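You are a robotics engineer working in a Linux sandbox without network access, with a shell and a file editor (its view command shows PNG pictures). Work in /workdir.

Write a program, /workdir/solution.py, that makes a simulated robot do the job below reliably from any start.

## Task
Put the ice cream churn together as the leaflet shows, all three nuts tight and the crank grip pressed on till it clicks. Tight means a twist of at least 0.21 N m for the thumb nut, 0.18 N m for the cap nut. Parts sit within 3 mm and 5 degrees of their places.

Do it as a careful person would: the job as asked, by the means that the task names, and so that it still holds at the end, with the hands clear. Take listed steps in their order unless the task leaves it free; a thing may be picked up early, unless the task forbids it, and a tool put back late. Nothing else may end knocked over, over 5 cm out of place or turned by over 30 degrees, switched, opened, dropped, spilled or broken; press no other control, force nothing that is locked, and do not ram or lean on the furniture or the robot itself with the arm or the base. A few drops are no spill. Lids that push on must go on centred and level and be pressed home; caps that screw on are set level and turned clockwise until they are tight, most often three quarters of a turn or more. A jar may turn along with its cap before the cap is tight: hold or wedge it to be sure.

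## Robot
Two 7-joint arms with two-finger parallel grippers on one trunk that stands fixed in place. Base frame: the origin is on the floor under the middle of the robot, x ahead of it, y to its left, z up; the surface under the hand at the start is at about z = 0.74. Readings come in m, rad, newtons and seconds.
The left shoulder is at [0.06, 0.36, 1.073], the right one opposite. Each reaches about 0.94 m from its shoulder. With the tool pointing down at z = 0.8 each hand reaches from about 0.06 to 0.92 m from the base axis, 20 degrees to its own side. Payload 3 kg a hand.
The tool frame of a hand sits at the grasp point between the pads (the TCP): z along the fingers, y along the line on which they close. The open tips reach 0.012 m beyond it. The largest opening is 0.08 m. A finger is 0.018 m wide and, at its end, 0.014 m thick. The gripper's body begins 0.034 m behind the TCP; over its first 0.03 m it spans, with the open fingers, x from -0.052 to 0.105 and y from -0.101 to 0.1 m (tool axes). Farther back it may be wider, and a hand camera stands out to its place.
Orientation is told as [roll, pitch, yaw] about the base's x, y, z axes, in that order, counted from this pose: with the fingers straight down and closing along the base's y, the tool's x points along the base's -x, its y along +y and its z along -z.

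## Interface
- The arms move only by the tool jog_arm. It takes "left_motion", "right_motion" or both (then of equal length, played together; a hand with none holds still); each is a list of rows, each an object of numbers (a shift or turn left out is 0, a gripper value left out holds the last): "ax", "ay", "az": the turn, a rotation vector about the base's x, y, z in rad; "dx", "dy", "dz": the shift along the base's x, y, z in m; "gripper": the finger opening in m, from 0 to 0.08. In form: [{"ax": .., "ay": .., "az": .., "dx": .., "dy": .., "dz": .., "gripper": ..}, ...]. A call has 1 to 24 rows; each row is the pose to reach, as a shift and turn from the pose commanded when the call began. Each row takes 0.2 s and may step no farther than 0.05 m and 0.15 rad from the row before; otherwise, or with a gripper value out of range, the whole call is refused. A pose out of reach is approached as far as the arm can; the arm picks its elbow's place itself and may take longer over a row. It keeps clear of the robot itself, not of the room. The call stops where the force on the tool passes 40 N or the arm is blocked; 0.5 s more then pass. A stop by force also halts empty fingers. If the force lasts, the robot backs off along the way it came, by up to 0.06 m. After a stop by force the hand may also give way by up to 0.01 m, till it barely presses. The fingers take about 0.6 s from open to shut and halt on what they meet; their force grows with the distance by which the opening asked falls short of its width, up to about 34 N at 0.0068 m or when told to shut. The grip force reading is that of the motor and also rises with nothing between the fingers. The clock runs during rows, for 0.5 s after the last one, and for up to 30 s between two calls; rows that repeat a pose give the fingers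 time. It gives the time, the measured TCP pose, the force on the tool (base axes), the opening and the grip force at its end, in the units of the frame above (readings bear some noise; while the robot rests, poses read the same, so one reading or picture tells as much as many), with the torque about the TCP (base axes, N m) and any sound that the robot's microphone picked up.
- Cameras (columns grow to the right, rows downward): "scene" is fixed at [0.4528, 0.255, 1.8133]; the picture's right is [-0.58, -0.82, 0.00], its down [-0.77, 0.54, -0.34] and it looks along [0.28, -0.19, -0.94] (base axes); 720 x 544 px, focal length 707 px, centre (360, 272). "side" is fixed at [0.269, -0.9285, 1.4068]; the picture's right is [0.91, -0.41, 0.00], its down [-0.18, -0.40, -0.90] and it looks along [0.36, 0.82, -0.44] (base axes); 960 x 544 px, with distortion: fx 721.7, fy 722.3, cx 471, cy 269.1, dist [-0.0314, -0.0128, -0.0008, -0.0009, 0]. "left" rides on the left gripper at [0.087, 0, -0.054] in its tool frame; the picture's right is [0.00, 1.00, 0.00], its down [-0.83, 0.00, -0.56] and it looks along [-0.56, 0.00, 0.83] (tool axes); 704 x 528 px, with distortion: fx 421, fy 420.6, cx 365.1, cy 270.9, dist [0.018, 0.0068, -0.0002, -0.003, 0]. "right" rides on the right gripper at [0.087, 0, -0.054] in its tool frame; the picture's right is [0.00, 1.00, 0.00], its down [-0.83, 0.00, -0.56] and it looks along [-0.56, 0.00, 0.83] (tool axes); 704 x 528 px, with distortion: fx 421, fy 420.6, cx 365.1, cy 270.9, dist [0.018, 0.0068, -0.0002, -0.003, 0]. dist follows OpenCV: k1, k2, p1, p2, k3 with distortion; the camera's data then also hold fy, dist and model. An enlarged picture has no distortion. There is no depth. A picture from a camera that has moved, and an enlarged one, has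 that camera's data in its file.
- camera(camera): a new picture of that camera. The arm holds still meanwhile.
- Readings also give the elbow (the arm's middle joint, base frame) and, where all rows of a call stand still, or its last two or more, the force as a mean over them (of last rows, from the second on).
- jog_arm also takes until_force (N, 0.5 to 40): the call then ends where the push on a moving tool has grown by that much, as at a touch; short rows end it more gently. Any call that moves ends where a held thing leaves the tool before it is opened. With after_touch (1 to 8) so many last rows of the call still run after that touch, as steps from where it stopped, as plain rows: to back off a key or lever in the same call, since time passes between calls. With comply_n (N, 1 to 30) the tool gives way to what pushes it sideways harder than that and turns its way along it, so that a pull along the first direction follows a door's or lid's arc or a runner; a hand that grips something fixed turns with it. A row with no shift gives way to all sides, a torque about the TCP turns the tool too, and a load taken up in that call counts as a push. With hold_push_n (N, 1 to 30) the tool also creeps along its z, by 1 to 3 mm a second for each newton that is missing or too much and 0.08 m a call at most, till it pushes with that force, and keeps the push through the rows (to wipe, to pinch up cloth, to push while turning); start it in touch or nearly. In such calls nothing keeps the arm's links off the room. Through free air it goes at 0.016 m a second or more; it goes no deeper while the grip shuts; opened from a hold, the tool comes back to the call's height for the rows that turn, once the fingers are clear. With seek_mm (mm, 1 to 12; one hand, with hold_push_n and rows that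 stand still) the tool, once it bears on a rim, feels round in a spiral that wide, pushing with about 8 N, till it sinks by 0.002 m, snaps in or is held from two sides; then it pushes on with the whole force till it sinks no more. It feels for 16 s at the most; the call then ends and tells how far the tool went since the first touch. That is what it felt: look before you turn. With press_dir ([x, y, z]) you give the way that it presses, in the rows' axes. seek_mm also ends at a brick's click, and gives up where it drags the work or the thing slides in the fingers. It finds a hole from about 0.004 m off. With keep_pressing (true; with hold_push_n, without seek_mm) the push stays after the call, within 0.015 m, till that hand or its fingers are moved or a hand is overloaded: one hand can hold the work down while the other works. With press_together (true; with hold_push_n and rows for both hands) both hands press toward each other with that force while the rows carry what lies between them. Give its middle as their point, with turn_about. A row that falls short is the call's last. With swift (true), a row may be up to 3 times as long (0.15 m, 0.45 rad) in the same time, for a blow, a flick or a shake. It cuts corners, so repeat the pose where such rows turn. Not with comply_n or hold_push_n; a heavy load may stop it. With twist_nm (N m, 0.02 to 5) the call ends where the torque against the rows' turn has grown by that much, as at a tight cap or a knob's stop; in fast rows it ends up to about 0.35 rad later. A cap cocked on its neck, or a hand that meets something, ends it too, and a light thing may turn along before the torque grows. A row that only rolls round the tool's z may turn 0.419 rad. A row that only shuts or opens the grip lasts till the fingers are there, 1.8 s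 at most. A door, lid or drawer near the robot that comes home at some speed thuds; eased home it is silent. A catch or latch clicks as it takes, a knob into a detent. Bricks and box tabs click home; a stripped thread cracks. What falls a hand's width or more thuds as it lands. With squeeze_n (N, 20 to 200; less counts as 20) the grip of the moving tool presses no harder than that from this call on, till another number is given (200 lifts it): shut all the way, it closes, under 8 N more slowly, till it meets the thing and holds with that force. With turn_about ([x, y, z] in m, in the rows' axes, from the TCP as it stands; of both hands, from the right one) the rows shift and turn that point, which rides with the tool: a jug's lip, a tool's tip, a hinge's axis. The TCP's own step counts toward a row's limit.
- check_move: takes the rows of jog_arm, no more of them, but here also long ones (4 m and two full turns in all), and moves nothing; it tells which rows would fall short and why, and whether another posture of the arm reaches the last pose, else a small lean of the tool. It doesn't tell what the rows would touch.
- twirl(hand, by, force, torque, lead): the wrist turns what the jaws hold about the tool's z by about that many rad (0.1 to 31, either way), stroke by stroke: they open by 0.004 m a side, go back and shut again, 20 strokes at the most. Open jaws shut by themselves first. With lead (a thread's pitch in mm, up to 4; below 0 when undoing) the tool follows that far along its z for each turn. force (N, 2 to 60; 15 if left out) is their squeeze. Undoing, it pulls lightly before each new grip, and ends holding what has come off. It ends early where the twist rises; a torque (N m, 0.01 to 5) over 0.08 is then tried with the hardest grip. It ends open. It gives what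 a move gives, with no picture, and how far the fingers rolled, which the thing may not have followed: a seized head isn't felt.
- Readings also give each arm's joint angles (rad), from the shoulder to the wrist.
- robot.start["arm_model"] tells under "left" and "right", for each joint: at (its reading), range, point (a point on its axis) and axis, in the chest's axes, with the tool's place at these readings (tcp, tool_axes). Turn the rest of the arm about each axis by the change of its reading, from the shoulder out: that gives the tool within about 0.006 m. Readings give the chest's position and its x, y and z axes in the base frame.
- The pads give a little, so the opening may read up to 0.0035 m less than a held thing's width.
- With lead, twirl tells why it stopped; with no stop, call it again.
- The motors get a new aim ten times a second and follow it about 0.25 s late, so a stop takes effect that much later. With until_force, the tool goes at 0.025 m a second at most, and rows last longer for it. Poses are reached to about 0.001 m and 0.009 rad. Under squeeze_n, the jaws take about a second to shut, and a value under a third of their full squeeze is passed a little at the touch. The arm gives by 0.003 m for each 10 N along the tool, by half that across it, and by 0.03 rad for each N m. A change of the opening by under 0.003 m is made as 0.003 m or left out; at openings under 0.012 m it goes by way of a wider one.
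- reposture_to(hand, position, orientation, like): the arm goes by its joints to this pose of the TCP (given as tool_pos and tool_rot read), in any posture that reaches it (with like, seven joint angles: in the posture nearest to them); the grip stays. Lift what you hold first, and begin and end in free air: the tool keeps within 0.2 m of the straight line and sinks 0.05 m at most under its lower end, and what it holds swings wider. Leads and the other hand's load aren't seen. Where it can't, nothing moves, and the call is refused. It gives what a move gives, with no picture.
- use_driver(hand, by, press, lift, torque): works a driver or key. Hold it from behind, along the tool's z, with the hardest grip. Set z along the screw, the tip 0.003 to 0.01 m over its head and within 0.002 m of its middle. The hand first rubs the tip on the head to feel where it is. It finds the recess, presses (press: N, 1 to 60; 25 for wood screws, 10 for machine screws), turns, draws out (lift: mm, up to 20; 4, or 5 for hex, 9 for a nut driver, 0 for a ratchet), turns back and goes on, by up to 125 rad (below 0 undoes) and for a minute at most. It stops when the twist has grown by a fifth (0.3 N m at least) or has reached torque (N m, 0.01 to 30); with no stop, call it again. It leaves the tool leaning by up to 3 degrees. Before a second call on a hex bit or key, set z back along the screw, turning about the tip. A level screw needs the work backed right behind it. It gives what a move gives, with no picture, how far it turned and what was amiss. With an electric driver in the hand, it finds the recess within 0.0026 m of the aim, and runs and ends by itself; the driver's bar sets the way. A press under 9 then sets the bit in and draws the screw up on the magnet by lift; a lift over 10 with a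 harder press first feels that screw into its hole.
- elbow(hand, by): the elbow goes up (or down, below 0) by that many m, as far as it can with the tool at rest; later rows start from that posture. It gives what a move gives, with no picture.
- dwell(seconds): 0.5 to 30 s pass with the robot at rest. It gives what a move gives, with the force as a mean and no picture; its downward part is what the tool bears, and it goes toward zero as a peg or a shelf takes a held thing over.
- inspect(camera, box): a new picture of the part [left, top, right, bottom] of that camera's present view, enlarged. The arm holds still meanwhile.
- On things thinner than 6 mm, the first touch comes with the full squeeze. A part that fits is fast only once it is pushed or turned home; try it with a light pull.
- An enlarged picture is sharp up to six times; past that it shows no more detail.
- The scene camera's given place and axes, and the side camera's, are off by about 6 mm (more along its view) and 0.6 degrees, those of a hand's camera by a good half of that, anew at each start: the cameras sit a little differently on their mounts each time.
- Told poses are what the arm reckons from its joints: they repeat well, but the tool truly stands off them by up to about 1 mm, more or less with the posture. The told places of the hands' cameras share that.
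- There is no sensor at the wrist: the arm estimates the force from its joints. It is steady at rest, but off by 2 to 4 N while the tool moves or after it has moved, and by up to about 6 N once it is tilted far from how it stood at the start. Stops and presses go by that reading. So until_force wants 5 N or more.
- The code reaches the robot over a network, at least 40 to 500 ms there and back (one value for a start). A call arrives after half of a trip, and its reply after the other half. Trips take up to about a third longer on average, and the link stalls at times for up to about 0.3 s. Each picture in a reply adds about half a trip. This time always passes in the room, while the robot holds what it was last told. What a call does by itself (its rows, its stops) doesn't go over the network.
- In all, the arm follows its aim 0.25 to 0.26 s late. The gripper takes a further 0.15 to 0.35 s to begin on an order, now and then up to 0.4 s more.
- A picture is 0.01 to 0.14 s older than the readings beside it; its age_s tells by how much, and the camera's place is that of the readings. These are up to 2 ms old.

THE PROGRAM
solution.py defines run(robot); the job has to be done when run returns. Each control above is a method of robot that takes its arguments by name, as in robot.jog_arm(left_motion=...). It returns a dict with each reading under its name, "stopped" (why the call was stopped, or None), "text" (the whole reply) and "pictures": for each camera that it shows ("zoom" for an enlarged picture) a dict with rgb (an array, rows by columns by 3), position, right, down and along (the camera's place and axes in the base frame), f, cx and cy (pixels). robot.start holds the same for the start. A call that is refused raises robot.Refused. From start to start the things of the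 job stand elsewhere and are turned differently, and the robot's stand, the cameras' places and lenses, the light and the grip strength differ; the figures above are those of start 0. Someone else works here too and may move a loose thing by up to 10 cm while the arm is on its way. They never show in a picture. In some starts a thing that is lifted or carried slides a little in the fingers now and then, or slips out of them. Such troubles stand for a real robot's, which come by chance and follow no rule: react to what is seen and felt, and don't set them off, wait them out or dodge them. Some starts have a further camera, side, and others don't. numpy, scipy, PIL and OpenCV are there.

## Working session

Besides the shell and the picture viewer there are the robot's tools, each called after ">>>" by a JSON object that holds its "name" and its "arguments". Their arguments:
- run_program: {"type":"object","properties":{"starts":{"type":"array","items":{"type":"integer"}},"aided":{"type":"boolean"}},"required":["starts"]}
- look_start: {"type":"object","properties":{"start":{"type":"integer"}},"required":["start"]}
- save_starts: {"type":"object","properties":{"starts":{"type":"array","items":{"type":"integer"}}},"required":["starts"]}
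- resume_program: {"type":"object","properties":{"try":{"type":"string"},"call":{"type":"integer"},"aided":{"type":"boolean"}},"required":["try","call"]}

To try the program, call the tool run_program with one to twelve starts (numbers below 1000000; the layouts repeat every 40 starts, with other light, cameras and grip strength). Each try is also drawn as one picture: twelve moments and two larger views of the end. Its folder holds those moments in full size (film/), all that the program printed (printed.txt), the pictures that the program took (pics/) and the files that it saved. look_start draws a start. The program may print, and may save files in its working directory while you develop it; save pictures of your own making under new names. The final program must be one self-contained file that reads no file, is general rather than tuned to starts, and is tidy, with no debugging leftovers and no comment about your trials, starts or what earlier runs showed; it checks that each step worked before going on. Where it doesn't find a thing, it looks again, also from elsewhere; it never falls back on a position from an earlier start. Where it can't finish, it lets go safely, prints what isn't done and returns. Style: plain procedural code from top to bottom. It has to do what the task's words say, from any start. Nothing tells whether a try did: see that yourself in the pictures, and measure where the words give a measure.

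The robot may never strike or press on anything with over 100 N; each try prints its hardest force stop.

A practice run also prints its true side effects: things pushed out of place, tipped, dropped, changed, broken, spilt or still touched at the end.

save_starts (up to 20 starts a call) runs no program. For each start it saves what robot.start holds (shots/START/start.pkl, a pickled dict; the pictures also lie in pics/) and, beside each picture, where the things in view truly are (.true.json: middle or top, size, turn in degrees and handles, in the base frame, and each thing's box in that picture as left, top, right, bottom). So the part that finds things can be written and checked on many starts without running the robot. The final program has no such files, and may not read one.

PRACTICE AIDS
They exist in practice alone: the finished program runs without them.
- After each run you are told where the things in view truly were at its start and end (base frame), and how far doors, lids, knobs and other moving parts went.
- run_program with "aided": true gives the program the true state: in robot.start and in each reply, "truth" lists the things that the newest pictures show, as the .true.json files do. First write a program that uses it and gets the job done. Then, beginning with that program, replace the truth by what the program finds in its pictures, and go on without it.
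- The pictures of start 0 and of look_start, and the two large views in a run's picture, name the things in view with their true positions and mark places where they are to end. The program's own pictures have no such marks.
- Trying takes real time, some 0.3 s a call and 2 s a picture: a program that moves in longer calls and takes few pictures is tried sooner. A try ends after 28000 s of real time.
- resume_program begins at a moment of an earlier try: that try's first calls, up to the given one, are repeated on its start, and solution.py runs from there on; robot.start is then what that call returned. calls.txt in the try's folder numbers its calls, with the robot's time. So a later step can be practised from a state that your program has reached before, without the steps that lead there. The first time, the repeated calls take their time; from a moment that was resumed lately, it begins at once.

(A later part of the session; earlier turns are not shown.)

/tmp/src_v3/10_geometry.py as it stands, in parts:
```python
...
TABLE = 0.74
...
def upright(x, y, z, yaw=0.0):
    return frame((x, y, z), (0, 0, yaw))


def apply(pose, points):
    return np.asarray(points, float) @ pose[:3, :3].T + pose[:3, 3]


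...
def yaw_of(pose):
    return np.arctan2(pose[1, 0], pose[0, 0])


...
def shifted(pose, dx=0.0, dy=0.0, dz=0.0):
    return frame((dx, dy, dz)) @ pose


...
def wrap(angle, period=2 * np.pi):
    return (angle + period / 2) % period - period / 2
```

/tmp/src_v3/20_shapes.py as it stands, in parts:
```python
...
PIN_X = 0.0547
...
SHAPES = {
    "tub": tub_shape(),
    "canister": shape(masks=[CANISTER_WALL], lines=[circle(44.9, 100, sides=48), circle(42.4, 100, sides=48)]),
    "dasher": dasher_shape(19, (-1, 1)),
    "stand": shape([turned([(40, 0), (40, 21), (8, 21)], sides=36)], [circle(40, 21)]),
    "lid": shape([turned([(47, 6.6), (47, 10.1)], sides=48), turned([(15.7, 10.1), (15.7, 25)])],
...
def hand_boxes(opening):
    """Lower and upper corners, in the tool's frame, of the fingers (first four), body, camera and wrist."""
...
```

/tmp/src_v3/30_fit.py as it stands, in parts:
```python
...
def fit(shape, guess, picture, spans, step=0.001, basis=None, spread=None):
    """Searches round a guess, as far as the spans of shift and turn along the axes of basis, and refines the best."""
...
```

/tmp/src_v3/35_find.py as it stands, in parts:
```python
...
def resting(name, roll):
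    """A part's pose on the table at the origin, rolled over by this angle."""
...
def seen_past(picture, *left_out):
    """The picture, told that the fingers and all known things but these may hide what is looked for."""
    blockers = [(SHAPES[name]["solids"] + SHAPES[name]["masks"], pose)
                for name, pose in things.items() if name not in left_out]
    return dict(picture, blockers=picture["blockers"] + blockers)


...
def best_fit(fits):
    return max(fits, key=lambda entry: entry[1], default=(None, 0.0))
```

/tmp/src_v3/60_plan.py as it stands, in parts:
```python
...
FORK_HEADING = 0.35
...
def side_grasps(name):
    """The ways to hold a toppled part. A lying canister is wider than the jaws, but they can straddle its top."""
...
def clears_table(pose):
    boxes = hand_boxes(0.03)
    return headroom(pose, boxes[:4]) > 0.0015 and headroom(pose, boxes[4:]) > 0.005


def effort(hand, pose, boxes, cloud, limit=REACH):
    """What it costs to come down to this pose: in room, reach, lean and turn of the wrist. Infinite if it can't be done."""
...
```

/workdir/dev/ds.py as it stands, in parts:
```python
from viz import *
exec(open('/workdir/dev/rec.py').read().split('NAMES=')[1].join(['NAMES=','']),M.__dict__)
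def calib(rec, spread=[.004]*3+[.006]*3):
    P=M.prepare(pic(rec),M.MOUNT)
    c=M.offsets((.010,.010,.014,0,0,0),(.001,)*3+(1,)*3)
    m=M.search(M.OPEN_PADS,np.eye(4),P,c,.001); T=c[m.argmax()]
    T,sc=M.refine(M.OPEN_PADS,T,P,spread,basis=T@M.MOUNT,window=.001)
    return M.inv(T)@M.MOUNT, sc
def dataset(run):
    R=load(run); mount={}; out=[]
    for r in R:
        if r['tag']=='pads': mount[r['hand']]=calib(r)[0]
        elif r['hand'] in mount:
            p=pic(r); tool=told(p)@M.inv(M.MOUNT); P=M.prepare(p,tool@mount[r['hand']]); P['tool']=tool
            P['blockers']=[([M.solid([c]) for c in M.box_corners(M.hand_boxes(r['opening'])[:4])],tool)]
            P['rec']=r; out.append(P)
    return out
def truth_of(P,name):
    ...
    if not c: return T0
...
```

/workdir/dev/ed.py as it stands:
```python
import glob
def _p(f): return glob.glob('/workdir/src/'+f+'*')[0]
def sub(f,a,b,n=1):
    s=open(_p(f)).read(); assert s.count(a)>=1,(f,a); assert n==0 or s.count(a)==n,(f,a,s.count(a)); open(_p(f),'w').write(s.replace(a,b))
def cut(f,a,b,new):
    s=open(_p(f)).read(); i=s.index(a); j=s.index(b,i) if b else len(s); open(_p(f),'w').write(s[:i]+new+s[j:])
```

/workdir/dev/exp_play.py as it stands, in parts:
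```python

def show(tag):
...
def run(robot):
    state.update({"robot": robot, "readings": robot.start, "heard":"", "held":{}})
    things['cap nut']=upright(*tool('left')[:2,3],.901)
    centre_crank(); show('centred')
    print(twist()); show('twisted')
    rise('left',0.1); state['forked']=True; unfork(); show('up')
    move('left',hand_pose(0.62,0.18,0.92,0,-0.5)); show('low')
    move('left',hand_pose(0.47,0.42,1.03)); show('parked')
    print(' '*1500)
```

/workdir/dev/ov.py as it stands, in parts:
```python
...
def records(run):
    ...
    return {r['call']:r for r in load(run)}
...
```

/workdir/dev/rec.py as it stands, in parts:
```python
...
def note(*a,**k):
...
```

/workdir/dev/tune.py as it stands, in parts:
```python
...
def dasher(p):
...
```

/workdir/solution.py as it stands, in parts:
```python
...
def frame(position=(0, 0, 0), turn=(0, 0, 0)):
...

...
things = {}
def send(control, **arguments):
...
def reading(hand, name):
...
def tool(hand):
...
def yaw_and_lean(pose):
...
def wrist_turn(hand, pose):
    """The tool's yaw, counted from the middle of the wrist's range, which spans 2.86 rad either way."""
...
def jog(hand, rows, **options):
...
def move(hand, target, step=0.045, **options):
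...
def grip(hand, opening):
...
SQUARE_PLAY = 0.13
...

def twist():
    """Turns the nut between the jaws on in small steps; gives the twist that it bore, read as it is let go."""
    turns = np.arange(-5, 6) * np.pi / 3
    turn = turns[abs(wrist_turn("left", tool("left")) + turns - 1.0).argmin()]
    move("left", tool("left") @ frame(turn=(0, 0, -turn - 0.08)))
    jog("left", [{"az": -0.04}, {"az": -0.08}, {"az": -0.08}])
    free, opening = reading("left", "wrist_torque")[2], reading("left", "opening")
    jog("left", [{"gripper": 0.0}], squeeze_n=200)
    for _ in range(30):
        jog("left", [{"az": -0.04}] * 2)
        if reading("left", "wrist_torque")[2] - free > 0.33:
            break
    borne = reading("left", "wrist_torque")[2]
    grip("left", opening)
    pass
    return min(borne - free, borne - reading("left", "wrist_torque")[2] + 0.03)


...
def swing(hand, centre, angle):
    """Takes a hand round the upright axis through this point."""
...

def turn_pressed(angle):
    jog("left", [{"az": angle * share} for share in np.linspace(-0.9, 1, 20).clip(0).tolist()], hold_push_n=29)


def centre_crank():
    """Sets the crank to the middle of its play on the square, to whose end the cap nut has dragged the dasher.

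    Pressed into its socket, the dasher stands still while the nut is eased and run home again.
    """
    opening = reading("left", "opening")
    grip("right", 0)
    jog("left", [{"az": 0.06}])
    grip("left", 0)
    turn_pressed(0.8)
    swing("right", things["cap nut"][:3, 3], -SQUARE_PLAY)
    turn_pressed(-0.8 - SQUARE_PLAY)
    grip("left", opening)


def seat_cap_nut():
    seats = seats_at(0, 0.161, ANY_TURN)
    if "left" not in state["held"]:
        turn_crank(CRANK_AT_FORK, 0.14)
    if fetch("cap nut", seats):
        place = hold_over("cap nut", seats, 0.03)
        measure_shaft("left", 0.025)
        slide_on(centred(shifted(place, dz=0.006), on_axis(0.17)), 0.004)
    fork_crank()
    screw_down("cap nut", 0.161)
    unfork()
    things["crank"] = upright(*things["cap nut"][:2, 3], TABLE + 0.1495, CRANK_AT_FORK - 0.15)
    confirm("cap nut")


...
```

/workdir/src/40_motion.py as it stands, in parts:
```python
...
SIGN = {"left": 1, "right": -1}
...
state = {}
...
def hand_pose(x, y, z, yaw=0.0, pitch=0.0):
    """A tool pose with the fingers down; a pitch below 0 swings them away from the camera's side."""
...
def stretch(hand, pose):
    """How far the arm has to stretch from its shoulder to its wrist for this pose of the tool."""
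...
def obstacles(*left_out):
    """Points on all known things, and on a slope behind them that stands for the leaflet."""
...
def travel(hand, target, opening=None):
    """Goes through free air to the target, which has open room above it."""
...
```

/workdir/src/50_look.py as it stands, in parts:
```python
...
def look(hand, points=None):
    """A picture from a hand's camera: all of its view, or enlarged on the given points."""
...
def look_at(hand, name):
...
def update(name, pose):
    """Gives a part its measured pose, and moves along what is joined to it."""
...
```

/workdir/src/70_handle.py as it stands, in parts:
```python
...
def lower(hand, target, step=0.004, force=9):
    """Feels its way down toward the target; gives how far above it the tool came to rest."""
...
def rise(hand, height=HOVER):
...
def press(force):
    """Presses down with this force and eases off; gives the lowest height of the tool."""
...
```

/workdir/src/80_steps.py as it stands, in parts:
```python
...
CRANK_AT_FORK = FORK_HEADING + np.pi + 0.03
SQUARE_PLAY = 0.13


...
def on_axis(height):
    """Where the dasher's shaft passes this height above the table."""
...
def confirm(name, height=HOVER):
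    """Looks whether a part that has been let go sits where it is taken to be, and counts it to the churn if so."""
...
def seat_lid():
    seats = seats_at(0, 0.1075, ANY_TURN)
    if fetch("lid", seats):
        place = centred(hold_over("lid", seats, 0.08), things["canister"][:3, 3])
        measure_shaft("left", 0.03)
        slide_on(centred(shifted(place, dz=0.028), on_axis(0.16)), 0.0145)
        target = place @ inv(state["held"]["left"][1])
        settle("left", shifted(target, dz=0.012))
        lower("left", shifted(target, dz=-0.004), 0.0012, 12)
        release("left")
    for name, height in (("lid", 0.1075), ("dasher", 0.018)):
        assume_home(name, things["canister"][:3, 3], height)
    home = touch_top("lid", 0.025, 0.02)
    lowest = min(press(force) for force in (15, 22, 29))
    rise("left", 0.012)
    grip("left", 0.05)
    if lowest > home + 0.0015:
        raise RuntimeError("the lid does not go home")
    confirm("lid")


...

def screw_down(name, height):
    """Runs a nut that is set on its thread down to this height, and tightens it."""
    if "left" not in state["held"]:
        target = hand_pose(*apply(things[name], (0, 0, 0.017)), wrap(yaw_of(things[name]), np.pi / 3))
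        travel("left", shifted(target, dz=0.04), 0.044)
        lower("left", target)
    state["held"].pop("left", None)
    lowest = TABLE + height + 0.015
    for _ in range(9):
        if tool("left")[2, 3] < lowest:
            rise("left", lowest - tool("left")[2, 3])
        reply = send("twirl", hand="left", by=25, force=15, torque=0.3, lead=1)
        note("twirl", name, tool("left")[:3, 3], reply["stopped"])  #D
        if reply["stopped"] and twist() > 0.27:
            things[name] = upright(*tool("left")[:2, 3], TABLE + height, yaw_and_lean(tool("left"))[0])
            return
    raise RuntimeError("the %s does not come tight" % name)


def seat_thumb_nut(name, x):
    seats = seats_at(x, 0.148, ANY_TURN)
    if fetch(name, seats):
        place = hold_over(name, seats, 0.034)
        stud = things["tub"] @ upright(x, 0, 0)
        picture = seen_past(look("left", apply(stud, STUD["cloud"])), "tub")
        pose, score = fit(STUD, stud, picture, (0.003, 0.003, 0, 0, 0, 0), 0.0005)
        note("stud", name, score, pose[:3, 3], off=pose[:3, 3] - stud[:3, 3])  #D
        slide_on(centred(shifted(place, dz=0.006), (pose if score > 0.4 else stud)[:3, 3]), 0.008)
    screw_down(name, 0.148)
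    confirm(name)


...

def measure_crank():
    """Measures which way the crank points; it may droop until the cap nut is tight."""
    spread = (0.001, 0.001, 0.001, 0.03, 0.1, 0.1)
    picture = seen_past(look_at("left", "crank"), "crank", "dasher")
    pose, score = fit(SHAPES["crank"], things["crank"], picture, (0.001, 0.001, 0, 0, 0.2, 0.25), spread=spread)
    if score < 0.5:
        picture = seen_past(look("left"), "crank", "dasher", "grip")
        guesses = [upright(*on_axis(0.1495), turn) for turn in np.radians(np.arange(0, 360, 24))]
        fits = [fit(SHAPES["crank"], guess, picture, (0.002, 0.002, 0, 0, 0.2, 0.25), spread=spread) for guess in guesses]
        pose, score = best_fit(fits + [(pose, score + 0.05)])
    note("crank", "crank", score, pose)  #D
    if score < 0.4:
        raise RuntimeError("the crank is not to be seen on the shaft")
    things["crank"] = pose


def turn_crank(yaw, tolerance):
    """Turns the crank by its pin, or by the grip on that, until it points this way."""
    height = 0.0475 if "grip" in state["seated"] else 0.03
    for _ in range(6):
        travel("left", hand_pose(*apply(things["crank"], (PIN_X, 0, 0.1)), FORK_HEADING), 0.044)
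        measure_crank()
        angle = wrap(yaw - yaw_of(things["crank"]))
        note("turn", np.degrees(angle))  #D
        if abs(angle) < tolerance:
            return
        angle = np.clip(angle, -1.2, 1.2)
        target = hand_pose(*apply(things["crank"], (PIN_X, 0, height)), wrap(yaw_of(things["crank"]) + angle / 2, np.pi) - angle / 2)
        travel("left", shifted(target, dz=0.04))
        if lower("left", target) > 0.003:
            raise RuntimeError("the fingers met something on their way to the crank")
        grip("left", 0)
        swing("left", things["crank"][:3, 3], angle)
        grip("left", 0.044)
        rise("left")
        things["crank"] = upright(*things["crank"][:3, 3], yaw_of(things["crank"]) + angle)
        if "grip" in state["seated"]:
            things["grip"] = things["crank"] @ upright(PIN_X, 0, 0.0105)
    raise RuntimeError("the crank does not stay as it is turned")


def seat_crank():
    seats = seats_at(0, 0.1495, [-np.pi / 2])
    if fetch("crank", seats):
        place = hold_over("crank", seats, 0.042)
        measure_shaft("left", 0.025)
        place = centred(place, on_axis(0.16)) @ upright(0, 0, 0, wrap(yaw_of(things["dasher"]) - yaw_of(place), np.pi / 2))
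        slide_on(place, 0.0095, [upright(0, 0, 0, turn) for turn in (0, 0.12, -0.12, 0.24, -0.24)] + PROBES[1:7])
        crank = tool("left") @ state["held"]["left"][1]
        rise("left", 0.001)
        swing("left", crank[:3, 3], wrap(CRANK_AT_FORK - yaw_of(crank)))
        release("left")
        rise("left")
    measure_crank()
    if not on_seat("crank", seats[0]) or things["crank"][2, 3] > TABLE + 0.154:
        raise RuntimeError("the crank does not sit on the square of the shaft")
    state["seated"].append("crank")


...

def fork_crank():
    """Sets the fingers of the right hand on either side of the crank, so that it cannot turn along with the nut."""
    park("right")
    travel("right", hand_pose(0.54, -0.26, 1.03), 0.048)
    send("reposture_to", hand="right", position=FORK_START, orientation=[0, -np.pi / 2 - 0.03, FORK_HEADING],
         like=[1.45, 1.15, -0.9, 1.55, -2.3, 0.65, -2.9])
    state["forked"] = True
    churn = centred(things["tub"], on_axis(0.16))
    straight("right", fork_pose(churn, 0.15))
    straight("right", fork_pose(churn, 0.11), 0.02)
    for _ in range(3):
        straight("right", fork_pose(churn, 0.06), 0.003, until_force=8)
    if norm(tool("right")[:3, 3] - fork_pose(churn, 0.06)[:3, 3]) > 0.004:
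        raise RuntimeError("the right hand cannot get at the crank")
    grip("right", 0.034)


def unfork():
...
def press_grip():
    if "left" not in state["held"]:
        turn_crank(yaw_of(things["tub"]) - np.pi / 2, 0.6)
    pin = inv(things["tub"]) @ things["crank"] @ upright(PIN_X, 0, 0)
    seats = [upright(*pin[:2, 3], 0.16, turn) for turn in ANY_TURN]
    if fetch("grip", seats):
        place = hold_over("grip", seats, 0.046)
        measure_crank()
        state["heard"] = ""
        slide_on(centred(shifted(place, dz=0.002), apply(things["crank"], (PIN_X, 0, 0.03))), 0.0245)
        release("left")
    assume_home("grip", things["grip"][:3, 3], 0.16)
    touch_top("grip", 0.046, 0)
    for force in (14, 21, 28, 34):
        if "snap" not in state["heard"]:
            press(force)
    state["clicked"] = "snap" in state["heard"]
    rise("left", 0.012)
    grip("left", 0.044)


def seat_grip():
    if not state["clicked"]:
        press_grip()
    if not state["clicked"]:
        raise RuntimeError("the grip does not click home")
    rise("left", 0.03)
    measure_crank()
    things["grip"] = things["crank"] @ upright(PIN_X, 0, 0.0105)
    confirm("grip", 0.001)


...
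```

```bash
cd /workdir/dev; python3 - <<'EOF'
from ed import *
cut('80','def turn_pressed(angle):','def seat_cap_nut():','''def centre_crank():
    """Sets the crank to the middle of its play on the square, to whose end the cap nut has dragged the dasher.

    Eased, the nut drags the dasher to the other end; pressed into its socket, the dasher stays while the nut runs home.
    """
    opening = reading("left", "opening")
    grip("right", 0)
    wind_wrist(-0.7, 0.06)
    grip("left", 0)
    jog("left", [{"az": 0.1 * (index + 1)} for index in range(20)])
    swing("right", things["cap nut"][:3, 3], SQUARE_PLAY)
    jog("left", [{"az": -0.12 * max(index - 9, 0)} for index in range(24)], hold_push_n=29)
    jog("left", [{"az": 0.0}] * 12, hold_push_n=1)
    grip("left", opening)


''')
sub('80','''def twist():
    """Turns the nut between the jaws on in small steps; gives the twist that it bore, read as it is let go."""
    turns = np.arange(-5, 6) * np.pi / 3
    turn = turns[abs(wrist_turn("left", tool("left")) + turns - 1.0).argmin()]
    move("left", tool("left") @ frame(turn=(0, 0, -turn - 0.08)))
''','''def wind_wrist(goal, extra):
    """Turns the open jaws round a nut, by whole faces and this much more, until the wrist stands near the goal."""
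    turns = np.arange(-5, 6) * np.pi / 3
    turn = turns[abs(wrist_turn("left", tool("left")) + turns - goal).argmin()]
    move("left", tool("left") @ frame(turn=(0, 0, -turn - extra)))


def twist():
    """Turns the nut between the jaws on in small steps; gives the twist that it bore, read as it is let go."""
    wind_wrist(1.0, 0.08)
''')
EOF
cd ..; cat src/*.py dev/exp_play.py | sed 's/^\( *\)note(.*#D$/\1pass/' | grep -v '#D$' > solution.py; python3 -c "compile(open('/workdir/solution.py').read(),'s','exec')"
```

```text
(no output)
```

>>> {"name": "resume_program", "arguments": {"try": "027_start43", "call": 360, "aided": true}}

```text
start 43: the program ran to its end; ended at 1323 s after 28 calls; force stops 0; side effects: none; picture: runs/037_start43/film.png
truly, at the start (base frame, m): churn tub middle [0.757, 0.17, 0.821], turned -89.0 degrees; churn canister middle [0.615, 0.374, 0.79], turned -83.0 degrees; dasher middle [0.745, 0.352, 0.82], turned -97.0 degrees; canister lid middle [0.77, 0.502, 0.753], turned -125.0 degrees; churn bridge middle [0.753, -0.041, 0.746], turned -6.0 degrees; churn crank middle [0.872, -0.132, 0.758], turned -111.0 degrees; thumb nut middle [0.735, 0.023, 0.747], turned -90.0 degrees; thumb nut middle [0.628, -0.129, 0.747], turned -124.0 degrees; cap nut middle [0.686, -0.127, 0.75], turned -81.0 degrees; crank grip middle [0.689, -0.186, 0.763], turned -76.0 degrees; dasher stand middle [0.745, 0.352, 0.751], turned -97.0 degrees
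truly, at the end (base frame, m): churn tub middle [0.756, 0.179, 0.821], turned -90.0 degrees; churn canister middle [0.757, 0.178, 0.804], turned -158.0 degrees; canister lid middle [0.757, 0.178, 0.859], turned 174.0 degrees; churn bridge middle [0.757, 0.178, 0.882], turned -90.0 degrees; churn crank middle [0.733, 0.166, 0.908], turned -154.0 degrees; thumb nut middle [0.756, 0.083, 0.895], turned -2.0 degrees; thumb nut middle [0.757, 0.275, 0.895], turned -153.0 degrees; cap nut middle [0.756, 0.177, 0.911], turned 79.0 degrees; crank grip middle [0.689, -0.186, 0.763], turned -76.0 degrees; dasher stand middle [0.745, 0.352, 0.751], turned -97.0 degrees
centred  crank y-154 ap nut y80 Tz 0.01 hand -79.8 z 0.9231 F [-1.7, -3.6, 1.8] [1.1, 3.4, -0.8]
0.36
twisted  crank y-154 ap nut y79 Tz 0.13 hand -28.9 z 0.9235 F [-0.8, -2.2, -0.6] [-0.7, 1.3, 0.1]
up  crank y-154 ap nut y79 Tz 0.04 hand -29.0 z 1.0230 F [0.9, -0.9, 0.6] [0.8, 0.6, -0.5]
low dasher y-66  crank y-154 ap nut y79 Tz 0.28 hand 0.5 z 0.9198 F [1.6, -1.7, 0.5] [-0.3, 0.5, -0.2]
parked  crank y-154 ap nut y79 Tz -0.09 hand -0.3 z 1.0309 F [1.2, -1.8, -0.3] [2.2, 0.2, 0.3]
```

```bash
cd /workdir; python3 - <<'EOF'
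s=open('dev/exp_play.py').read()
s=s.replace("""    print(twist()); show('twisted')
""","""    grip('right',0.034); show('fork open')
    print(twist()); show('twisted')
    print(twist()); show('twisted')
    jog("left", [{"gripper": 0.0}], squeeze_n=200); show('gripped')
    for i in range(8):
        jog("left", [{"az": -0.04}] * 2); show('cw %d'%i)
        if reading('left','wrist_torque')[2]>0.6: break
    grip('left',0.042); show('open')
""")
open('dev/exp_play.py','w').write(s)
EOF
cat src/*.py dev/exp_play.py | sed 's/^\( *\)note(.*#D$/\1pass/' | grep -v '#D$' > solution.py
```

```text
(no output)
```

>>> {"name": "resume_program", "arguments": {"try": "027_start43", "call": 360, "aided": true}}

```text
start 43: the program ran to its end; ended at 1369 s after 76 calls; force stops 0; side effects: none; picture: runs/038_start43/film.png
truly, at the start (base frame, m): churn tub middle [0.757, 0.17, 0.821], turned -89.0 degrees; churn canister middle [0.615, 0.374, 0.79], turned -83.0 degrees; dasher middle [0.745, 0.352, 0.82], turned -97.0 degrees; canister lid middle [0.77, 0.502, 0.753], turned -125.0 degrees; churn bridge middle [0.753, -0.041, 0.746], turned -6.0 degrees; churn crank middle [0.872, -0.132, 0.758], turned -111.0 degrees; thumb nut middle [0.735, 0.023, 0.747], turned -90.0 degrees; thumb nut middle [0.628, -0.129, 0.747], turned -124.0 degrees; cap nut middle [0.686, -0.127, 0.75], turned -81.0 degrees; crank grip middle [0.689, -0.186, 0.763], turned -76.0 degrees; dasher stand middle [0.745, 0.352, 0.751], turned -97.0 degrees
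truly, at the end (base frame, m): churn tub middle [0.756, 0.178, 0.821], turned -91.0 degrees; churn canister middle [0.757, 0.177, 0.804], turned -158.0 degrees; canister lid middle [0.757, 0.177, 0.859], turned 173.0 degrees; churn bridge middle [0.757, 0.177, 0.882], turned -90.0 degrees; churn crank middle [0.731, 0.167, 0.908], turned -159.0 degrees; thumb nut middle [0.755, 0.082, 0.895], turned -2.0 degrees; thumb nut middle [0.757, 0.274, 0.895], turned -153.0 degrees; cap nut middle [0.756, 0.176, 0.911], turned 42.0 degrees; crank grip middle [0.689, -0.186, 0.763], turned -76.0 degrees; dasher stand middle [0.745, 0.352, 0.751], turned -97.0 degrees
hand -21.0 z 0.9228 F [0.0, -2.5, -1.5] [1.2, 4.7, 0.1]
cw 2  crank y-163 ap nut y40 Tz 0.25 hand -23.6 z 0.9227 F [1.1, -2.0, 0.4] [0.4, 3.9, 0.5]
cw 3  crank y-163 ap nut y40 Tz 0.25 hand -25.7 z 0.9227 F [-0.9, -1.6, 0.0] [1.1, 4.3, 0.8]
cw 4  crank y-162 ap nut y40 Tz 0.20 hand -27.9 z 0.9227 F [-0.4, -2.1, -1.2] [1.0, 3.7, 0.9]
cw 5  crank y-161 ap nut y41 Tz 0.11 hand -30.5 z 0.9227 F [-0.5, -1.0, -0.6] [0.2, 1.6, 0.4]
cw 6  crank y-162 ap nut y40 Tz 0.23 hand -32.8 z 0.9227 F [-0.2, 1.8, -1.3] [0.4, 2.9, -0.7]
cw 7  crank y-163 ap nut y39 Tz 0.24 hand -34.9 z 0.9227 F [-0.4, 1.5, -1.5] [0.5, 3.2, 0.0]
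open  crank y-159 ap nut y42 Tz 0.16 hand -35.4 z 0.9226 F [-0.9, -3.8, -2.3] [2.8, 0.2, 0.6]
up  crank y-159 ap nut y42 Tz -0.04 hand -35.4 z 1.0231 F [0.5, -1.0, 1.3] [-0.4, 0.0, 0.2]
low dasher y-72  crank y-159 ap nut y42 Tz 0.23 hand 0.2 z 0.9200 F [0.8, -2.9, 1.5] [1.1, 1.2, 0.6]
parked  crank y-159 ap nut y42 Tz -0.07 hand -0.2 z 1.0296 F [-0.6, -3.6, 0.8] [0.2, 0.9, -1.0]
```

```bash
cd /workdir; cat runs/038_start43/printed.txt | cut -c1-200
```

```text
centred  crank y-154 ap nut y80 Tz 0.01 hand -79.8 z 0.9231 F [-1.7, -3.6, 1.8] [1.1, 3.4, -0.8]
fork open  crank y-153 ap nut y80 Tz 0.00 hand -79.8 z 0.9231 F [-1.6, -3.5, 1.8] [-0.1, 1.9, 0.7]
0.33999999999999997
twisted  crank y-159 ap nut y50 Tz 0.05 hand -63.2 z 0.9236 F [1.8, -2.3, -0.6] [2.4, 0.7, 0.8]
0.33999999999999997
twisted  crank y-159 ap nut y45 Tz 0.12 hand -16.9 z 0.9228 F [-0.2, -0.9, 1.2] [1.8, 0.7, 0.6]
gripped  crank y-159 ap nut y45 Tz 0.12 hand -17.0 z 0.9228 F [0.4, -0.9, 1.3] [1.8, 0.7, 0.6]
cw 0  crank y-161 ap nut y43 Tz 0.17 hand -18.9 z 0.9228 F [0.4, -0.9, 0.3] [2.0, 2.0, 0.8]
cw 1  crank y-163 ap nut y41 Tz 0.22 hand -21.0 z 0.9228 F [0.0, -2.5, -1.5] [1.2, 4.7, 0.1]
cw 2  crank y-163 ap nut y40 Tz 0.25 hand -23.6 z 0.9227 F [1.1, -2.0, 0.4] [0.4, 3.9, 0.5]
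cw 3  crank y-163 ap nut y40 Tz 0.25 hand -25.7 z 0.9227 F [-0.9, -1.6, 0.0] [1.1, 4.3, 0.8]
cw 4  crank y-162 ap nut y40 Tz 0.20 hand -27.9 z 0.9227 F [-0.4, -2.1, -1.2] [1.0, 3.7, 0.9]
cw 5  crank y-161 ap nut y41 Tz 0.11 hand -30.5 z 0.9227 F [-0.5, -1.0, -0.6] [0.2, 1.6, 0.4]
cw 6  crank y-162 ap nut y40 Tz 0.23 hand -32.8 z 0.9227 F [-0.2, 1.8, -1.3] [0.4, 2.9, -0.7]
cw 7  crank y-163 ap nut y39 Tz 0.24 hand -34.9 z 0.9227 F [-0.4, 1.5, -1.5] [0.5, 3.2, 0.0]
open  crank y-159 ap nut y42 Tz 0.16 hand -35.4 z 0.9226 F [-0.9, -3.8, -2.3] [2.8, 0.2, 0.6]
up  crank y-159 ap nut y42 Tz -0.04 hand -35.4 z 1.0231 F [0.5, -1.0, 1.3] [-0.4, 0.0, 0.2]
low dasher y-72  crank y-159 ap nut y42 Tz 0.23 hand 0.2 z 0.9200 F [0.8, -2.9, 1.5] [1.1, 1.2, 0.6]
parked  crank y-159 ap nut y42 Tz -0.07 hand -0.2 z 1.0296 F [-0.6, -3.6, 0.8] [0.2, 0.9, -1.0]
                                                                                                                                                                                                        
```

```bash
cd /workdir/dev; python3 - <<'EOF'
from ed import *
sub('80','''    jog("left", [{"az": 0.0}] * 12, hold_push_n=1)
    grip("left", opening)
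''','''    jog("left", [{"az": 0.0}] * 12, hold_push_n=1)
    grip("left", opening)
    grip("right", FORK_GAP)
''')
sub('80','grip("right", 0.034)','grip("right", FORK_GAP)')
sub('80','''SQUARE_PLAY = 0.13
''','''FORK_GAP = 0.034
SQUARE_PLAY = 0.13
''')
cut('80','def screw_down(name, height):','    state["held"].pop("left", None)','''def straddle(name):
    """Sets the open jaws round a nut that sits on its thread."""
    target = hand_pose(*apply(things[name], (0, 0, 0.017)), wrap(yaw_of(things[name]), np.pi / 3))
    travel("left", shifted(target, dz=0.04), 0.044)
    lower("left", target)


def screw_down(name, height):
    """Runs the nut between the jaws down its thread to this height, and tightens it."""
''')
sub('80','''(pose if score > 0.4 else stud)[:3, 3]), 0.008)
''','''(pose if score > 0.4 else stud)[:3, 3]), 0.008)
    else:
        straddle(name)
''')
sub('80','''    fork_crank()
    screw_down("cap nut", 0.161)
    unfork()
    things["crank"] = upright(*things["cap nut"][:2, 3], TABLE + 0.1495, CRANK_AT_FORK - 0.15)
''','''    else:
        straddle("cap nut")
    fork_crank()
    screw_down("cap nut", 0.161)
    centre_crank()
    screw_down("cap nut", 0.161)
    unfork()
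    things["crank"] = upright(*things["cap nut"][:2, 3], TABLE + 0.1495, CRANK_AT_FORK)
''')
cut('80','def measure_crank():','def seat_crank():','''def measure_crank():
    """Measures which way the crank points; it may droop until the cap nut is tight."""
    droop = 0.2 * ("cap nut" not in state["seated"])
    spread = (0.001, 0.001, 0.001, 0.15 * droop, 0.5 * droop, 0.1)
    picture = seen_past(look_at("left", "crank"), "crank", "dasher")
    pose, score = fit(SHAPES["crank"], things["crank"], picture, (0.001, 0.001, 0, 0, droop, 0.25), spread=spread)
    if score < 0.5:
        picture = seen_past(look("left"), "crank", "dasher", "grip")
        guesses = [upright(*on_axis(0.1495), turn) for turn in np.radians(np.arange(0, 360, 24))]
        fits = [fit(SHAPES["crank"], guess, picture, (0.002, 0.002, 0, 0, droop, 0.25), spread=spread) for guess in guesses]
        pose, score = best_fit(fits + [(pose, score + 0.05)])
    note("crank", "crank", score, pose)  #D
    if score < 0.4:
        raise RuntimeError("the crank is not to be seen on the shaft")
    set_crank(pose)


def set_crank(pose):
    things["crank"] = pose
    if state["clicked"]:
        things["grip"] = pose @ upright(PIN_X, 0, 0.0105)


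def look_over_crank():
    travel("left", hand_pose(*apply(things["crank"], (PIN_X, 0, 0.1)), FORK_HEADING), 0.044)
    measure_crank()


def turn_crank(yaw, tolerance):
    """Turns the crank by its pin, or by the grip on that, until it points this way."""
    height = 0.0475 if state["clicked"] else 0.03
    for _ in range(6):
        look_over_crank()
        angle = wrap(yaw - yaw_of(things["crank"]))
        note("turn", np.degrees(angle))  #D
        if abs(angle) < tolerance:
            return
        angle = np.clip(angle, -1.2, 1.2)
        target = hand_pose(*apply(things["crank"], (PIN_X, 0, height)), wrap(yaw_of(things["crank"]) + angle / 2, np.pi) - angle / 2)
        travel("left", shifted(target, dz=0.04))
        if lower("left", target) > 0.003:
            raise RuntimeError("the fingers met something on their way to the crank")
        grip("left", 0)
        swing("left", things["crank"][:3, 3], angle)
        grip("left", 0.044)
        rise("left")
        set_crank(upright(*things["crank"][:3, 3], yaw_of(things["crank"]) + angle))
    raise RuntimeError("the crank does not stay as it is turned")


''')
sub('80','''    rise("left", 0.03)
    measure_crank()
    things["grip"] = things["crank"] @ upright(PIN_X, 0, 0.0105)
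    confirm("grip", 0.001)
''','''    look_over_crank()
    confirm("grip", 0.001)
''')
sub('80','''    state["clicked"] = "snap" in state["heard"]
    rise("left", 0.012)
''','''    state["clicked"] = "snap" in state["heard"]
    rise("left", 0.025)
''')
sub('80','''    lowest = min(press(force) for force in (15, 22, 29))
    rise("left", 0.012)
''','''    lowest = min(press(force) for force in (15, 22, 29))
    rise("left", 0.025)
''')
EOF
cd ..; grep -n "rise(\"left\", 0.025)" -B6 -A4 src/80*.py | head -60; sed -n '/^def press(/,/^def touch_top/p' src/70*.py
```

```text
74-        lower("left", shifted(target, dz=-0.004), 0.0012, 12)
75-        release("left")
76-    for name, height in (("lid", 0.1075), ("dasher", 0.018)):
77-        assume_home(name, things["canister"][:3, 3], height)
78-    home = touch_top("lid", 0.025, 0.02)
79-    lowest = min(press(force) for force in (15, 22, 29))
80:    rise("left", 0.025)
81-    grip("left", 0.05)
82-    if lowest > home + 0.0015:
83-        raise RuntimeError("the lid does not go home")
84-    confirm("lid")
--
315-    assume_home("grip", things["grip"][:3, 3], 0.16)
316-    touch_top("grip", 0.046, 0)
317-    for force in (14, 21, 28, 34):
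318-        if "snap" not in state["heard"]:
319-            press(force)
320-    state["clicked"] = "snap" in state["heard"]
321:    rise("left", 0.025)
322-    grip("left", 0.044)
323-
324-
325-def seat_grip():
def press(force):
    """Presses down with this force and eases off; gives the lowest height of the tool."""
    jog("left", [{"dz": 0.0}] * 12, hold_push_n=force)
    note("press", force, tool("left")[:3, 3], np.array(reading("left", "wrist_force")) / 1000)  #D
    return tool("left")[2, 3]


def touch_top(name, height, opening):
```

```bash
cd /workdir/dev; python3 - <<'EOF'
from ed import *
sub('70','"""Presses down with this force and eases off; gives the lowest height of the tool."""','"""Presses down with this force; gives the height that the tool comes to."""')
EOF
cd ..; dev/mk; cat dev/ov.py | head -50; cat dev/test_plan.py | head -30; tail -50 runs/027_start48/printed.txt | cut -c1-160 | grep -v near
```

```text
1815 solution.py
"""dev/ov.py run cols width call...: overlays of the noted poses on the pictures of these calls"""
import sys; sys.path.insert(0,'/workdir/dev')
from ds import *
def picture(r):
    p=pic(r); tool=told(p)@M.inv(M.MOUNT); P=M.prepare(p,tool@r['mount']); P['tool']=tool; P['rec']=r
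    P['blockers']=[([M.solid([c]) for c in M.box_corners(M.hand_boxes(r['opening'])[:4])],tool)]
    M.things.clear(); M.things.update(r['things'])
    for h,(n,G) in r['held'].items():
        if h==r['hand']: M.things[n]=tool@G
    return P
def records(run):
    run=glob.glob('/workdir/runs/'+run+'*')[0] if not run.startswith('/') else run
    return {r['call']:r for r in load(run)}
if __name__=='__main__':
    ims=[];tags=[]
    for a in sys.argv[3:]:
        if 'start' in a: R=records(a); run=a; continue
        r=R[int(a)]; P=picture(r); items=[]; tag=run[4:]+':'+a
        for n,k in r.get('notes',[]):
            T=[v for v in n if isinstance(v,np.ndarray) and v.shape==(4,4)]
            if T and n[0] in ('held','track','close','confirm','crank','shaft','stud'):
                items.append((M.SHAFT if n[0]=='shaft' else M.STUD if n[0]=='stud' else M.SHAPES[n[1]],T[0])); tag+=' %s %s %.2f'%n[:3]; name=n[1]
        if items: P=M.seen_past(P,name,*(['tub'] if 'stud' in tag else []))
        ims.append(draw(P,items)); tags.append(tag)
    sheet(ims,int(sys.argv[1]),int(sys.argv[2]),tags=tags)
import sys,time,json,glob; sys.path.insert(0,'/workdir/dev')
from ds import *
M.note=lambda *a,**k:None
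def layout(s):
    T={}
    for f in glob.glob(f'/workdir/shots/{s}/pics/*.true.json'):
        for t in json.load(open(f))['things']: T[(t['name'],tuple(t['centre']))]=t
    return M.true_things(list(T.values()))
def setup(s):
    M.things.clear(); M.things.update(layout(s)); M.things['stand']=M.upright(*M.things['dasher'][:2,3],.74)
    M.state.update(held={},seated=[],readings={h+k:v for h in('left','right') for k,v in(('_tool_pos',[.47,.42*M.SIGN[h],1.03]),('_tool_rot',[0,0,0]),('_opening',.08))})
    M.state.update({"failed poses":[],"empty spots":[],"setbacks":0})
    M.state['back']=max(.9,max(M.footprint(n,T,16)[:,0].max() for n,T in M.things.items() if n!='stand')+.02)
ANY=np.radians(np.arange(0,360,15)); U=M.upright
def show(p,name):
    c,T,g,w,pl=p; yaw,lean=M.yaw_and_lean(T)
    return '%.1f(l%.2f x%d)'%(c,np.linalg.norm(lean),g[0,3]*1000 if name in('bridge','crank') else 0)
SEATS=(('canister',[U(0,0,.014,a) for a in ANY]),('dasher',[U(0,0,.018,a) for a in (0,np.pi)]),('lid',[U(0,0,.1075,a) for a in ANY]),('bridge',[U(0,0,.136,a) for a in (0,np.pi)]),
        ('first nut',[U(.096,0,.148,a) for a in ANY]),('second nut',[U(-.096,0,.148,a) for a in ANY]),('crank',[U(0,0,.1495,-np.pi/2)]),('cap nut',[U(0,0,.161,a) for a in ANY]),('grip',[U(0,-.0547,.16,a) for a in ANY]))
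def do(name,seats):
    pl=[M.things['tub']@a for a in seats]; p=M.plan('left',name,pl,True); txt=name[:6]+' '
    for k in range(6):
        if p is not None: break
        try:
            h,n,spot=M.plan_handover(name,pl); q=M.plan(h,n,[spot],False); txt+=h[0].upper()+(n[:4] if n!=name else '')+(show(q,n) if q else 'NOPLAN')+'>%d,%d r%d '%(*spot[:2,3]*1000,np.degrees(M.roll_of(spot)))
            roll=min(np.radians([0]+M.ROLLS.get(n,[])),key=lambda r:abs(M.wrap(r-M.roll_of(spot))))
            rest=U(0,0,0,M.yaw_of(spot))@M.resting(n,roll); M.things[n]=M.shifted(rest,*(M.middle_of(n,spot)-M.middle_of(n,rest))[:2]); p=M.plan('left',name,pl,True)
        except RuntimeError as e: txt+='FAIL '; break
    txt+=(show(p,name) if p else 'NONE'); M.things[name]=p[4] if p else pl[0]; M.state['seated'].append(name)
    return txt
88 t215 plan move canister inf None None 
88 t215 plan move canister inf None None 
88 t215 plan move canister inf None None 
88 t215 plan move canister inf None None 
88 t215 plan move canister 7.12 left [745.7 400.3 784.9 y114.0 t90.0]  ERR(71.7 -38.7 62.9)
91 t227 close canister 0.84 [702.0 397.4 784.9 y-146.0 t90.0] off=(-0.5 -0.4 -0.0) all=0.84 0.68 0.84 0.68 0.84 0.68  ERR(28.0 -41.6 62.9)
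91 t227 plan move canister inf None None 
91 t227 plan move canister inf None None 
91 t227 plan move canister inf None None 
91 t227 plan move canister inf None None 
91 t227 plan move canister 7.12 left [745.7 400.3 784.9 y-66.0 t90.0]  ERR(71.7 -38.7 62.9)
94 t241 close canister 0.84 [701.7 397.5 784.9 y34.0 t90.0] off=(-0.3 0.1 0.0) all=0.84 0.67 0.84 0.67 0.84 0.66  ERR(27.7 -41.5 62.9)
94 t241 plan move canister inf None None 
94 t241 plan move canister inf None None 
94 t241 plan move canister inf None None 
94 t241 plan move canister inf None None 
94 t241 plan move canister 7.12 left [745.7 400.3 784.9 y114.0 t90.0]  ERR(71.7 -38.7 62.9)
97 t253 close canister 0.85 [701.7 397.6 784.9 y34.0 t90.0] off=(0.0 0.0 -0.0) all=0.85 0.67 0.85 0.67 0.84 0.67  ERR(27.7 -41.4 62.9)
103 t266 pick canister 0.0601 [701.7 397.6 784.9 y34.0 t90.0] hand=left cost=6.22 lean=0.0000 x=0.0000  ERR(27.7 -41.4 62.9)
  [stop] 104 stopped in row 1 (left hand): the force on the tool passed its limit at 40 N (the readings are from after the stop); the commanded pose is now the 
Setback while trying to seat the canister: the fingers did not get hold of the canister
105 t269 == seat the canister 
109 t275 find canister 0.50 [707.0 398.4 784.9 y34.6 t90.0] all=0.33 0.49 0.50  ERR(30.0 -42.6 61.9)
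112 t284 close canister 0.85 [705.7 399.4 784.9 y-146.2 t90.0] off=(-1.3 1.0 -0.0) all=0.84 0.63 0.84 0.55 0.85 0.63  ERR(28.7 -41.6 61.9)
115 t292 close tub 0.58 [767.0 130.4 740.0 y-86.9 t0.0] off=(0.1 0.2 0.0) all=0.58  ERR(1.0 -0.6 0.0) 0.1
115 t292 plan move canister inf None None 
115 t292 plan move canister inf None None 
115 t292 plan move canister inf None None 
115 t292 plan move canister inf None None 
115 t292 plan move canister 8.63 left [745.8 400.1 784.9 y-66.2 t90.0]  ERR(68.8 -40.9 61.9)
118 t303 close canister 0.84 [705.0 399.0 784.9 y-146.2 t90.0] off=(-0.6 -0.4 -0.0) all=0.84 0.67 0.84 0.67 0.84 0.67  ERR(28.0 -42.0 61.9)
  [stop] 124 stopped in row 1 (left hand): the force on the tool passed its limit at 40 N (the readings are from after the stop); the commanded pose is now the 
124 t316 pick canister 0.0057 [705.0 399.0 784.9 y-146.2 t90.0] hand=left cost=7.72 lean=0.0000 x=0.0000  ERR(28.0 -42.0 61.9)
Setback while trying to seat the canister: the fingers did not get hold of the canister
Not done: seat the canister; seat the dasher; press on the lid; lay on the bridge; tighten the first thumb nut; tighten the second thumb nut; put on the crank; 
                                                                                                                                                                
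END 0 seated
                                                                                                                                                                
```

View /workdir/runs/027_start48/film.png

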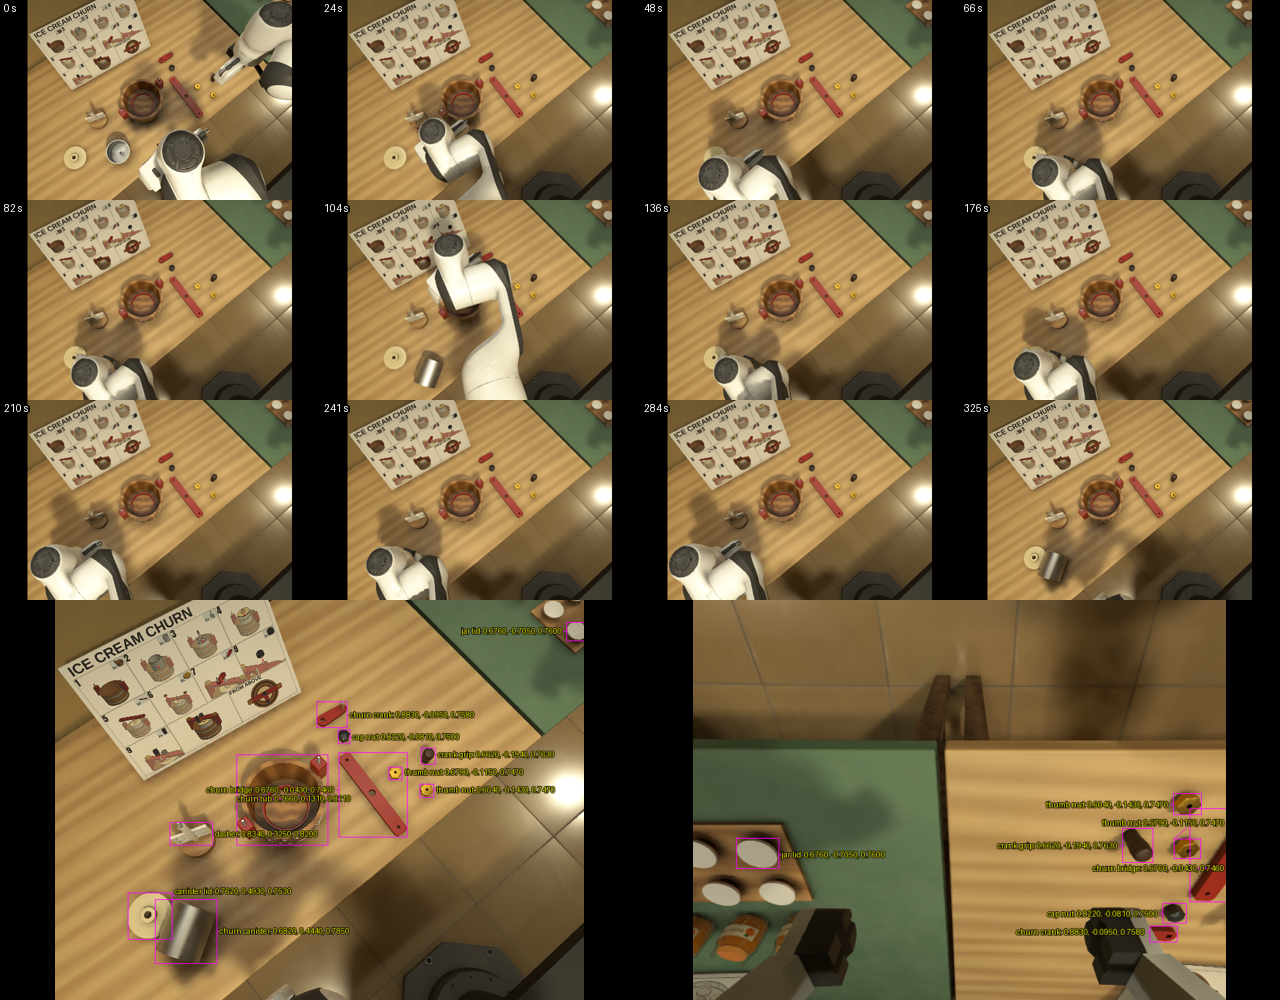

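```bash
cd /workdir; cat > dev/t_lying.py <<'EOF'
import sys,time; sys.path.insert(0,'/workdir/dev')
from ov import *
M.note=lambda *a,**k:None
R=records('027_start48'); r=R[24]
M.things.clear(); M.things.update(r['things'])
M.state.update(held={},seated=[],readings={h+k:v for h in('left','right') for k,v in(('_tool_pos',[.47,.42*M.SIGN[h],1.03]),('_tool_rot',[0,0,0]),('_opening',.08))})
M.state.update({"failed poses":[],"empty spots":[],"setbacks":1,'back':.93})
T=M.things['canister']; print(T.round(3))
ch=M.side_grasps('canister'); print(len(ch))
rest=M.resting('canister',0)
ok=[c for c in ch if M.clears_table(rest@c[1])]; print('ok upright',len(ok))
cloud=M.obstacles('canister')
for c,g,w in ok:
    P=T@g
    if -P[2,2]>0.2 and M.clears_table(P) and c<0.15:
        print('c%.2f'%c,'lean %.2f'%np.arccos(-P[2,2]),'then %.2f'%np.arccos(-(rest@g)[2,2]),'cam z %.2f'%P[2,0],P[:3,3].round(3),'turn %.2f'%M.wrist_turn('left',P),'stretch %.3f'%M.stretch('left',P),M.effort('left',P,M.hand_boxes(.021),cloud))
EOF
python3 dev/t_lying.py
```

```text
[[-0.844 -0.    -0.537  0.641]
 [-0.537  0.     0.844  0.361]
 [-0.     1.    -0.     0.785]
 [ 0.     0.     0.     1.   ]]
370
ok upright 366
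c0.10 lean 0.93 then 0.64 cam z 0.80 [0.63  0.46  0.786] turn 2.75 stretch 0.477 inf
c0.10 lean 1.01 then 0.56 cam z 0.85 [0.63  0.46  0.786] turn 2.75 stretch 0.480 inf
c0.10 lean 1.09 then 0.48 cam z 0.89 [0.63  0.46  0.786] turn 2.75 stretch 0.484 inf
c0.10 lean 1.17 then 0.40 cam z 0.92 [0.63  0.46  0.786] turn 2.75 stretch 0.488 inf
c0.10 lean 1.25 then 0.32 cam z 0.95 [0.63  0.46  0.785] turn 2.75 stretch 0.493 inf
c0.10 lean 0.93 then 0.64 cam z 0.80 [0.556 0.413 0.786] turn 2.82 stretch 0.396 inf
c0.10 lean 1.01 then 0.56 cam z 0.85 [0.556 0.413 0.786] turn 2.82 stretch 0.399 inf
c0.10 lean 1.09 then 0.48 cam z 0.89 [0.556 0.413 0.786] turn 2.82 stretch 0.403 inf
c0.10 lean 1.17 then 0.40 cam z 0.92 [0.556 0.413 0.786] turn 2.82 stretch 0.408 inf
c0.10 lean 1.25 then 0.32 cam z 0.95 [0.556 0.413 0.785] turn 2.82 stretch 0.414 inf
```

```bash
cd /workdir; cat > dev/exp_can.py <<'EOF'

def show(tag):
    r=send('camera',camera='left'); T={t['name']:t for t in r['truth']}
    t=T.get('churn canister')
    print(tag,t and (t['centre'],t['yaw'],t['tilt']),'hand',tool('left')[:3,3].round(4),'%.1f'%np.degrees(yaw_and_lean(tool('left'))[0]),'F',reading('left','wrist_force'),reading('left','opening'))
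def run(robot):
    state.update({"robot": robot, "readings": robot.start, "heard":"", "held":{}})
    c=np.array([0.613,0.403]); yaw=np.radians(-147.5+90)
    move('left',hand_pose(*c,0.95,yaw),opening=0.074); move('left',hand_pose(*c,0.85,yaw)); show('over')
    print(lower('left',hand_pose(*c,0.80,yaw),0.002,8)); show('touch')
    z=tool('left')[2,3]
    for k in range(4):
        jog('left',[dict(az=0.03*(i+1)) for i in range(10)]); show('yaw')
    for d in ((0.002,0),(0,-0.002),(-0.002,0),(0,0.002)):
        jog('left',[dict(dx=d[0]*(i+1),dy=d[1]*(i+1)) for i in range(10)]); show('shift')
    rise('left',0.06); show('up')
    print(' '*1500)
EOF
cat src/*.py dev/exp_can.py | sed 's/^\( *\)note(.*#D$/\1pass/' | grep -v '#D$' > solution.py
```

```text
(no output)
```

>>> {"name": "resume_program", "arguments": {"try": "027_start48", "call": 21, "aided": true}}

```text
start 48: the program ran to its end; ended at 85 s after 25 calls; force stops 0; side effects: none; picture: runs/039_start48/film.png
truly, at the start (base frame, m): churn tub middle [0.766, 0.131, 0.821], turned -87.0 degrees; churn canister middle [0.655, 0.331, 0.79], turned -100.0 degrees; dasher middle [0.834, 0.325, 0.82], turned -108.0 degrees; canister lid middle [0.762, 0.493, 0.753], turned -124.0 degrees; churn bridge middle [0.676, -0.043, 0.746], turned -3.0 degrees; churn crank middle [0.883, -0.095, 0.758], turned -95.0 degrees; thumb nut middle [0.679, -0.115, 0.747], turned -104.0 degrees; thumb nut middle [0.604, -0.143, 0.747], turned -114.0 degrees; cap nut middle [0.822, -0.081, 0.75], turned -82.0 degrees; crank grip middle [0.662, -0.194, 0.763], turned -64.0 degrees
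truly, at the end (base frame, m): churn tub middle [0.766, 0.131, 0.821], turned -87.0 degrees; churn canister middle [0.619, 0.399, 0.785], turned -105.0 degrees; dasher middle [0.834, 0.325, 0.82], turned -108.0 degrees; canister lid middle [0.762, 0.493, 0.753], turned -124.0 degrees; churn bridge middle [0.676, -0.043, 0.746], turned -3.0 degrees; churn crank middle [0.883, -0.095, 0.758], turned -95.0 degrees; thumb nut middle [0.679, -0.115, 0.747], turned -104.0 degrees; thumb nut middle [0.604, -0.143, 0.747], turned -114.0 degrees; cap nut middle [0.822, -0.081, 0.75], turned -82.0 degrees; crank grip middle [0.662, -0.194, 0.763], turned -64.0 degrees; dasher stand middle [0.834, 0.325, 0.751], turned -108.0 degrees; jar lid middle [0.676, -0.705, 0.76], turned -90.0 degrees
.613, 0.402, 0.785], -148.0, 90) hand [0.613  0.4033 0.8241] -57.5 F [-1.9, 1.6, 4.6] 0.0716
yaw ([0.614, 0.402, 0.785], -130.0, 90) hand [0.6126 0.4029 0.8215] -40.3 F [0.2, -0.4, -0.6] 0.0748
yaw ([0.615, 0.401, 0.785], -113.0, 90) hand [0.6124 0.4026 0.8217] -23.4 F [0.2, 1.5, 1.9] 0.0745
yaw ([0.616, 0.402, 0.785], -112.0, 90) hand [0.6137 0.4029 0.8261] -22.6 F [2.7, 2.0, -2.9] 0.0742
yaw ([0.616, 0.402, 0.785], -112.0, 90) hand [0.6138 0.4032 0.8272] -5.6 F [-1.4, 1.0, -0.8] 0.0742
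shift ([0.622, 0.404, 0.785], -107.0, 90) hand [0.6342 0.4032 0.8273] -5.7 F [-1.4, 0.3, 2.9] 0.0744
shift ([0.622, 0.389, 0.785], -106.0, 90) hand [0.6341 0.3831 0.8276] -5.6 F [-0.7, 3.7, -1.6] 0.0745
shift ([0.616, 0.386, 0.785], -102.0, 90) hand [0.6143 0.3834 0.827 ] -5.6 F [-0.3, 1.2, -4.0] 0.0742
shift ([0.619, 0.399, 0.785], -105.0, 90) hand [0.6137 0.4029 0.827 ] -5.6 F [0.7, -1.0, -1.6] 0.0744
up ([0.619, 0.399, 0.785], -105.0, 90) hand [0.6136 0.4036 0.8862] -5.6 F [-1.9, 0.5, -2.4] 0.0742
```

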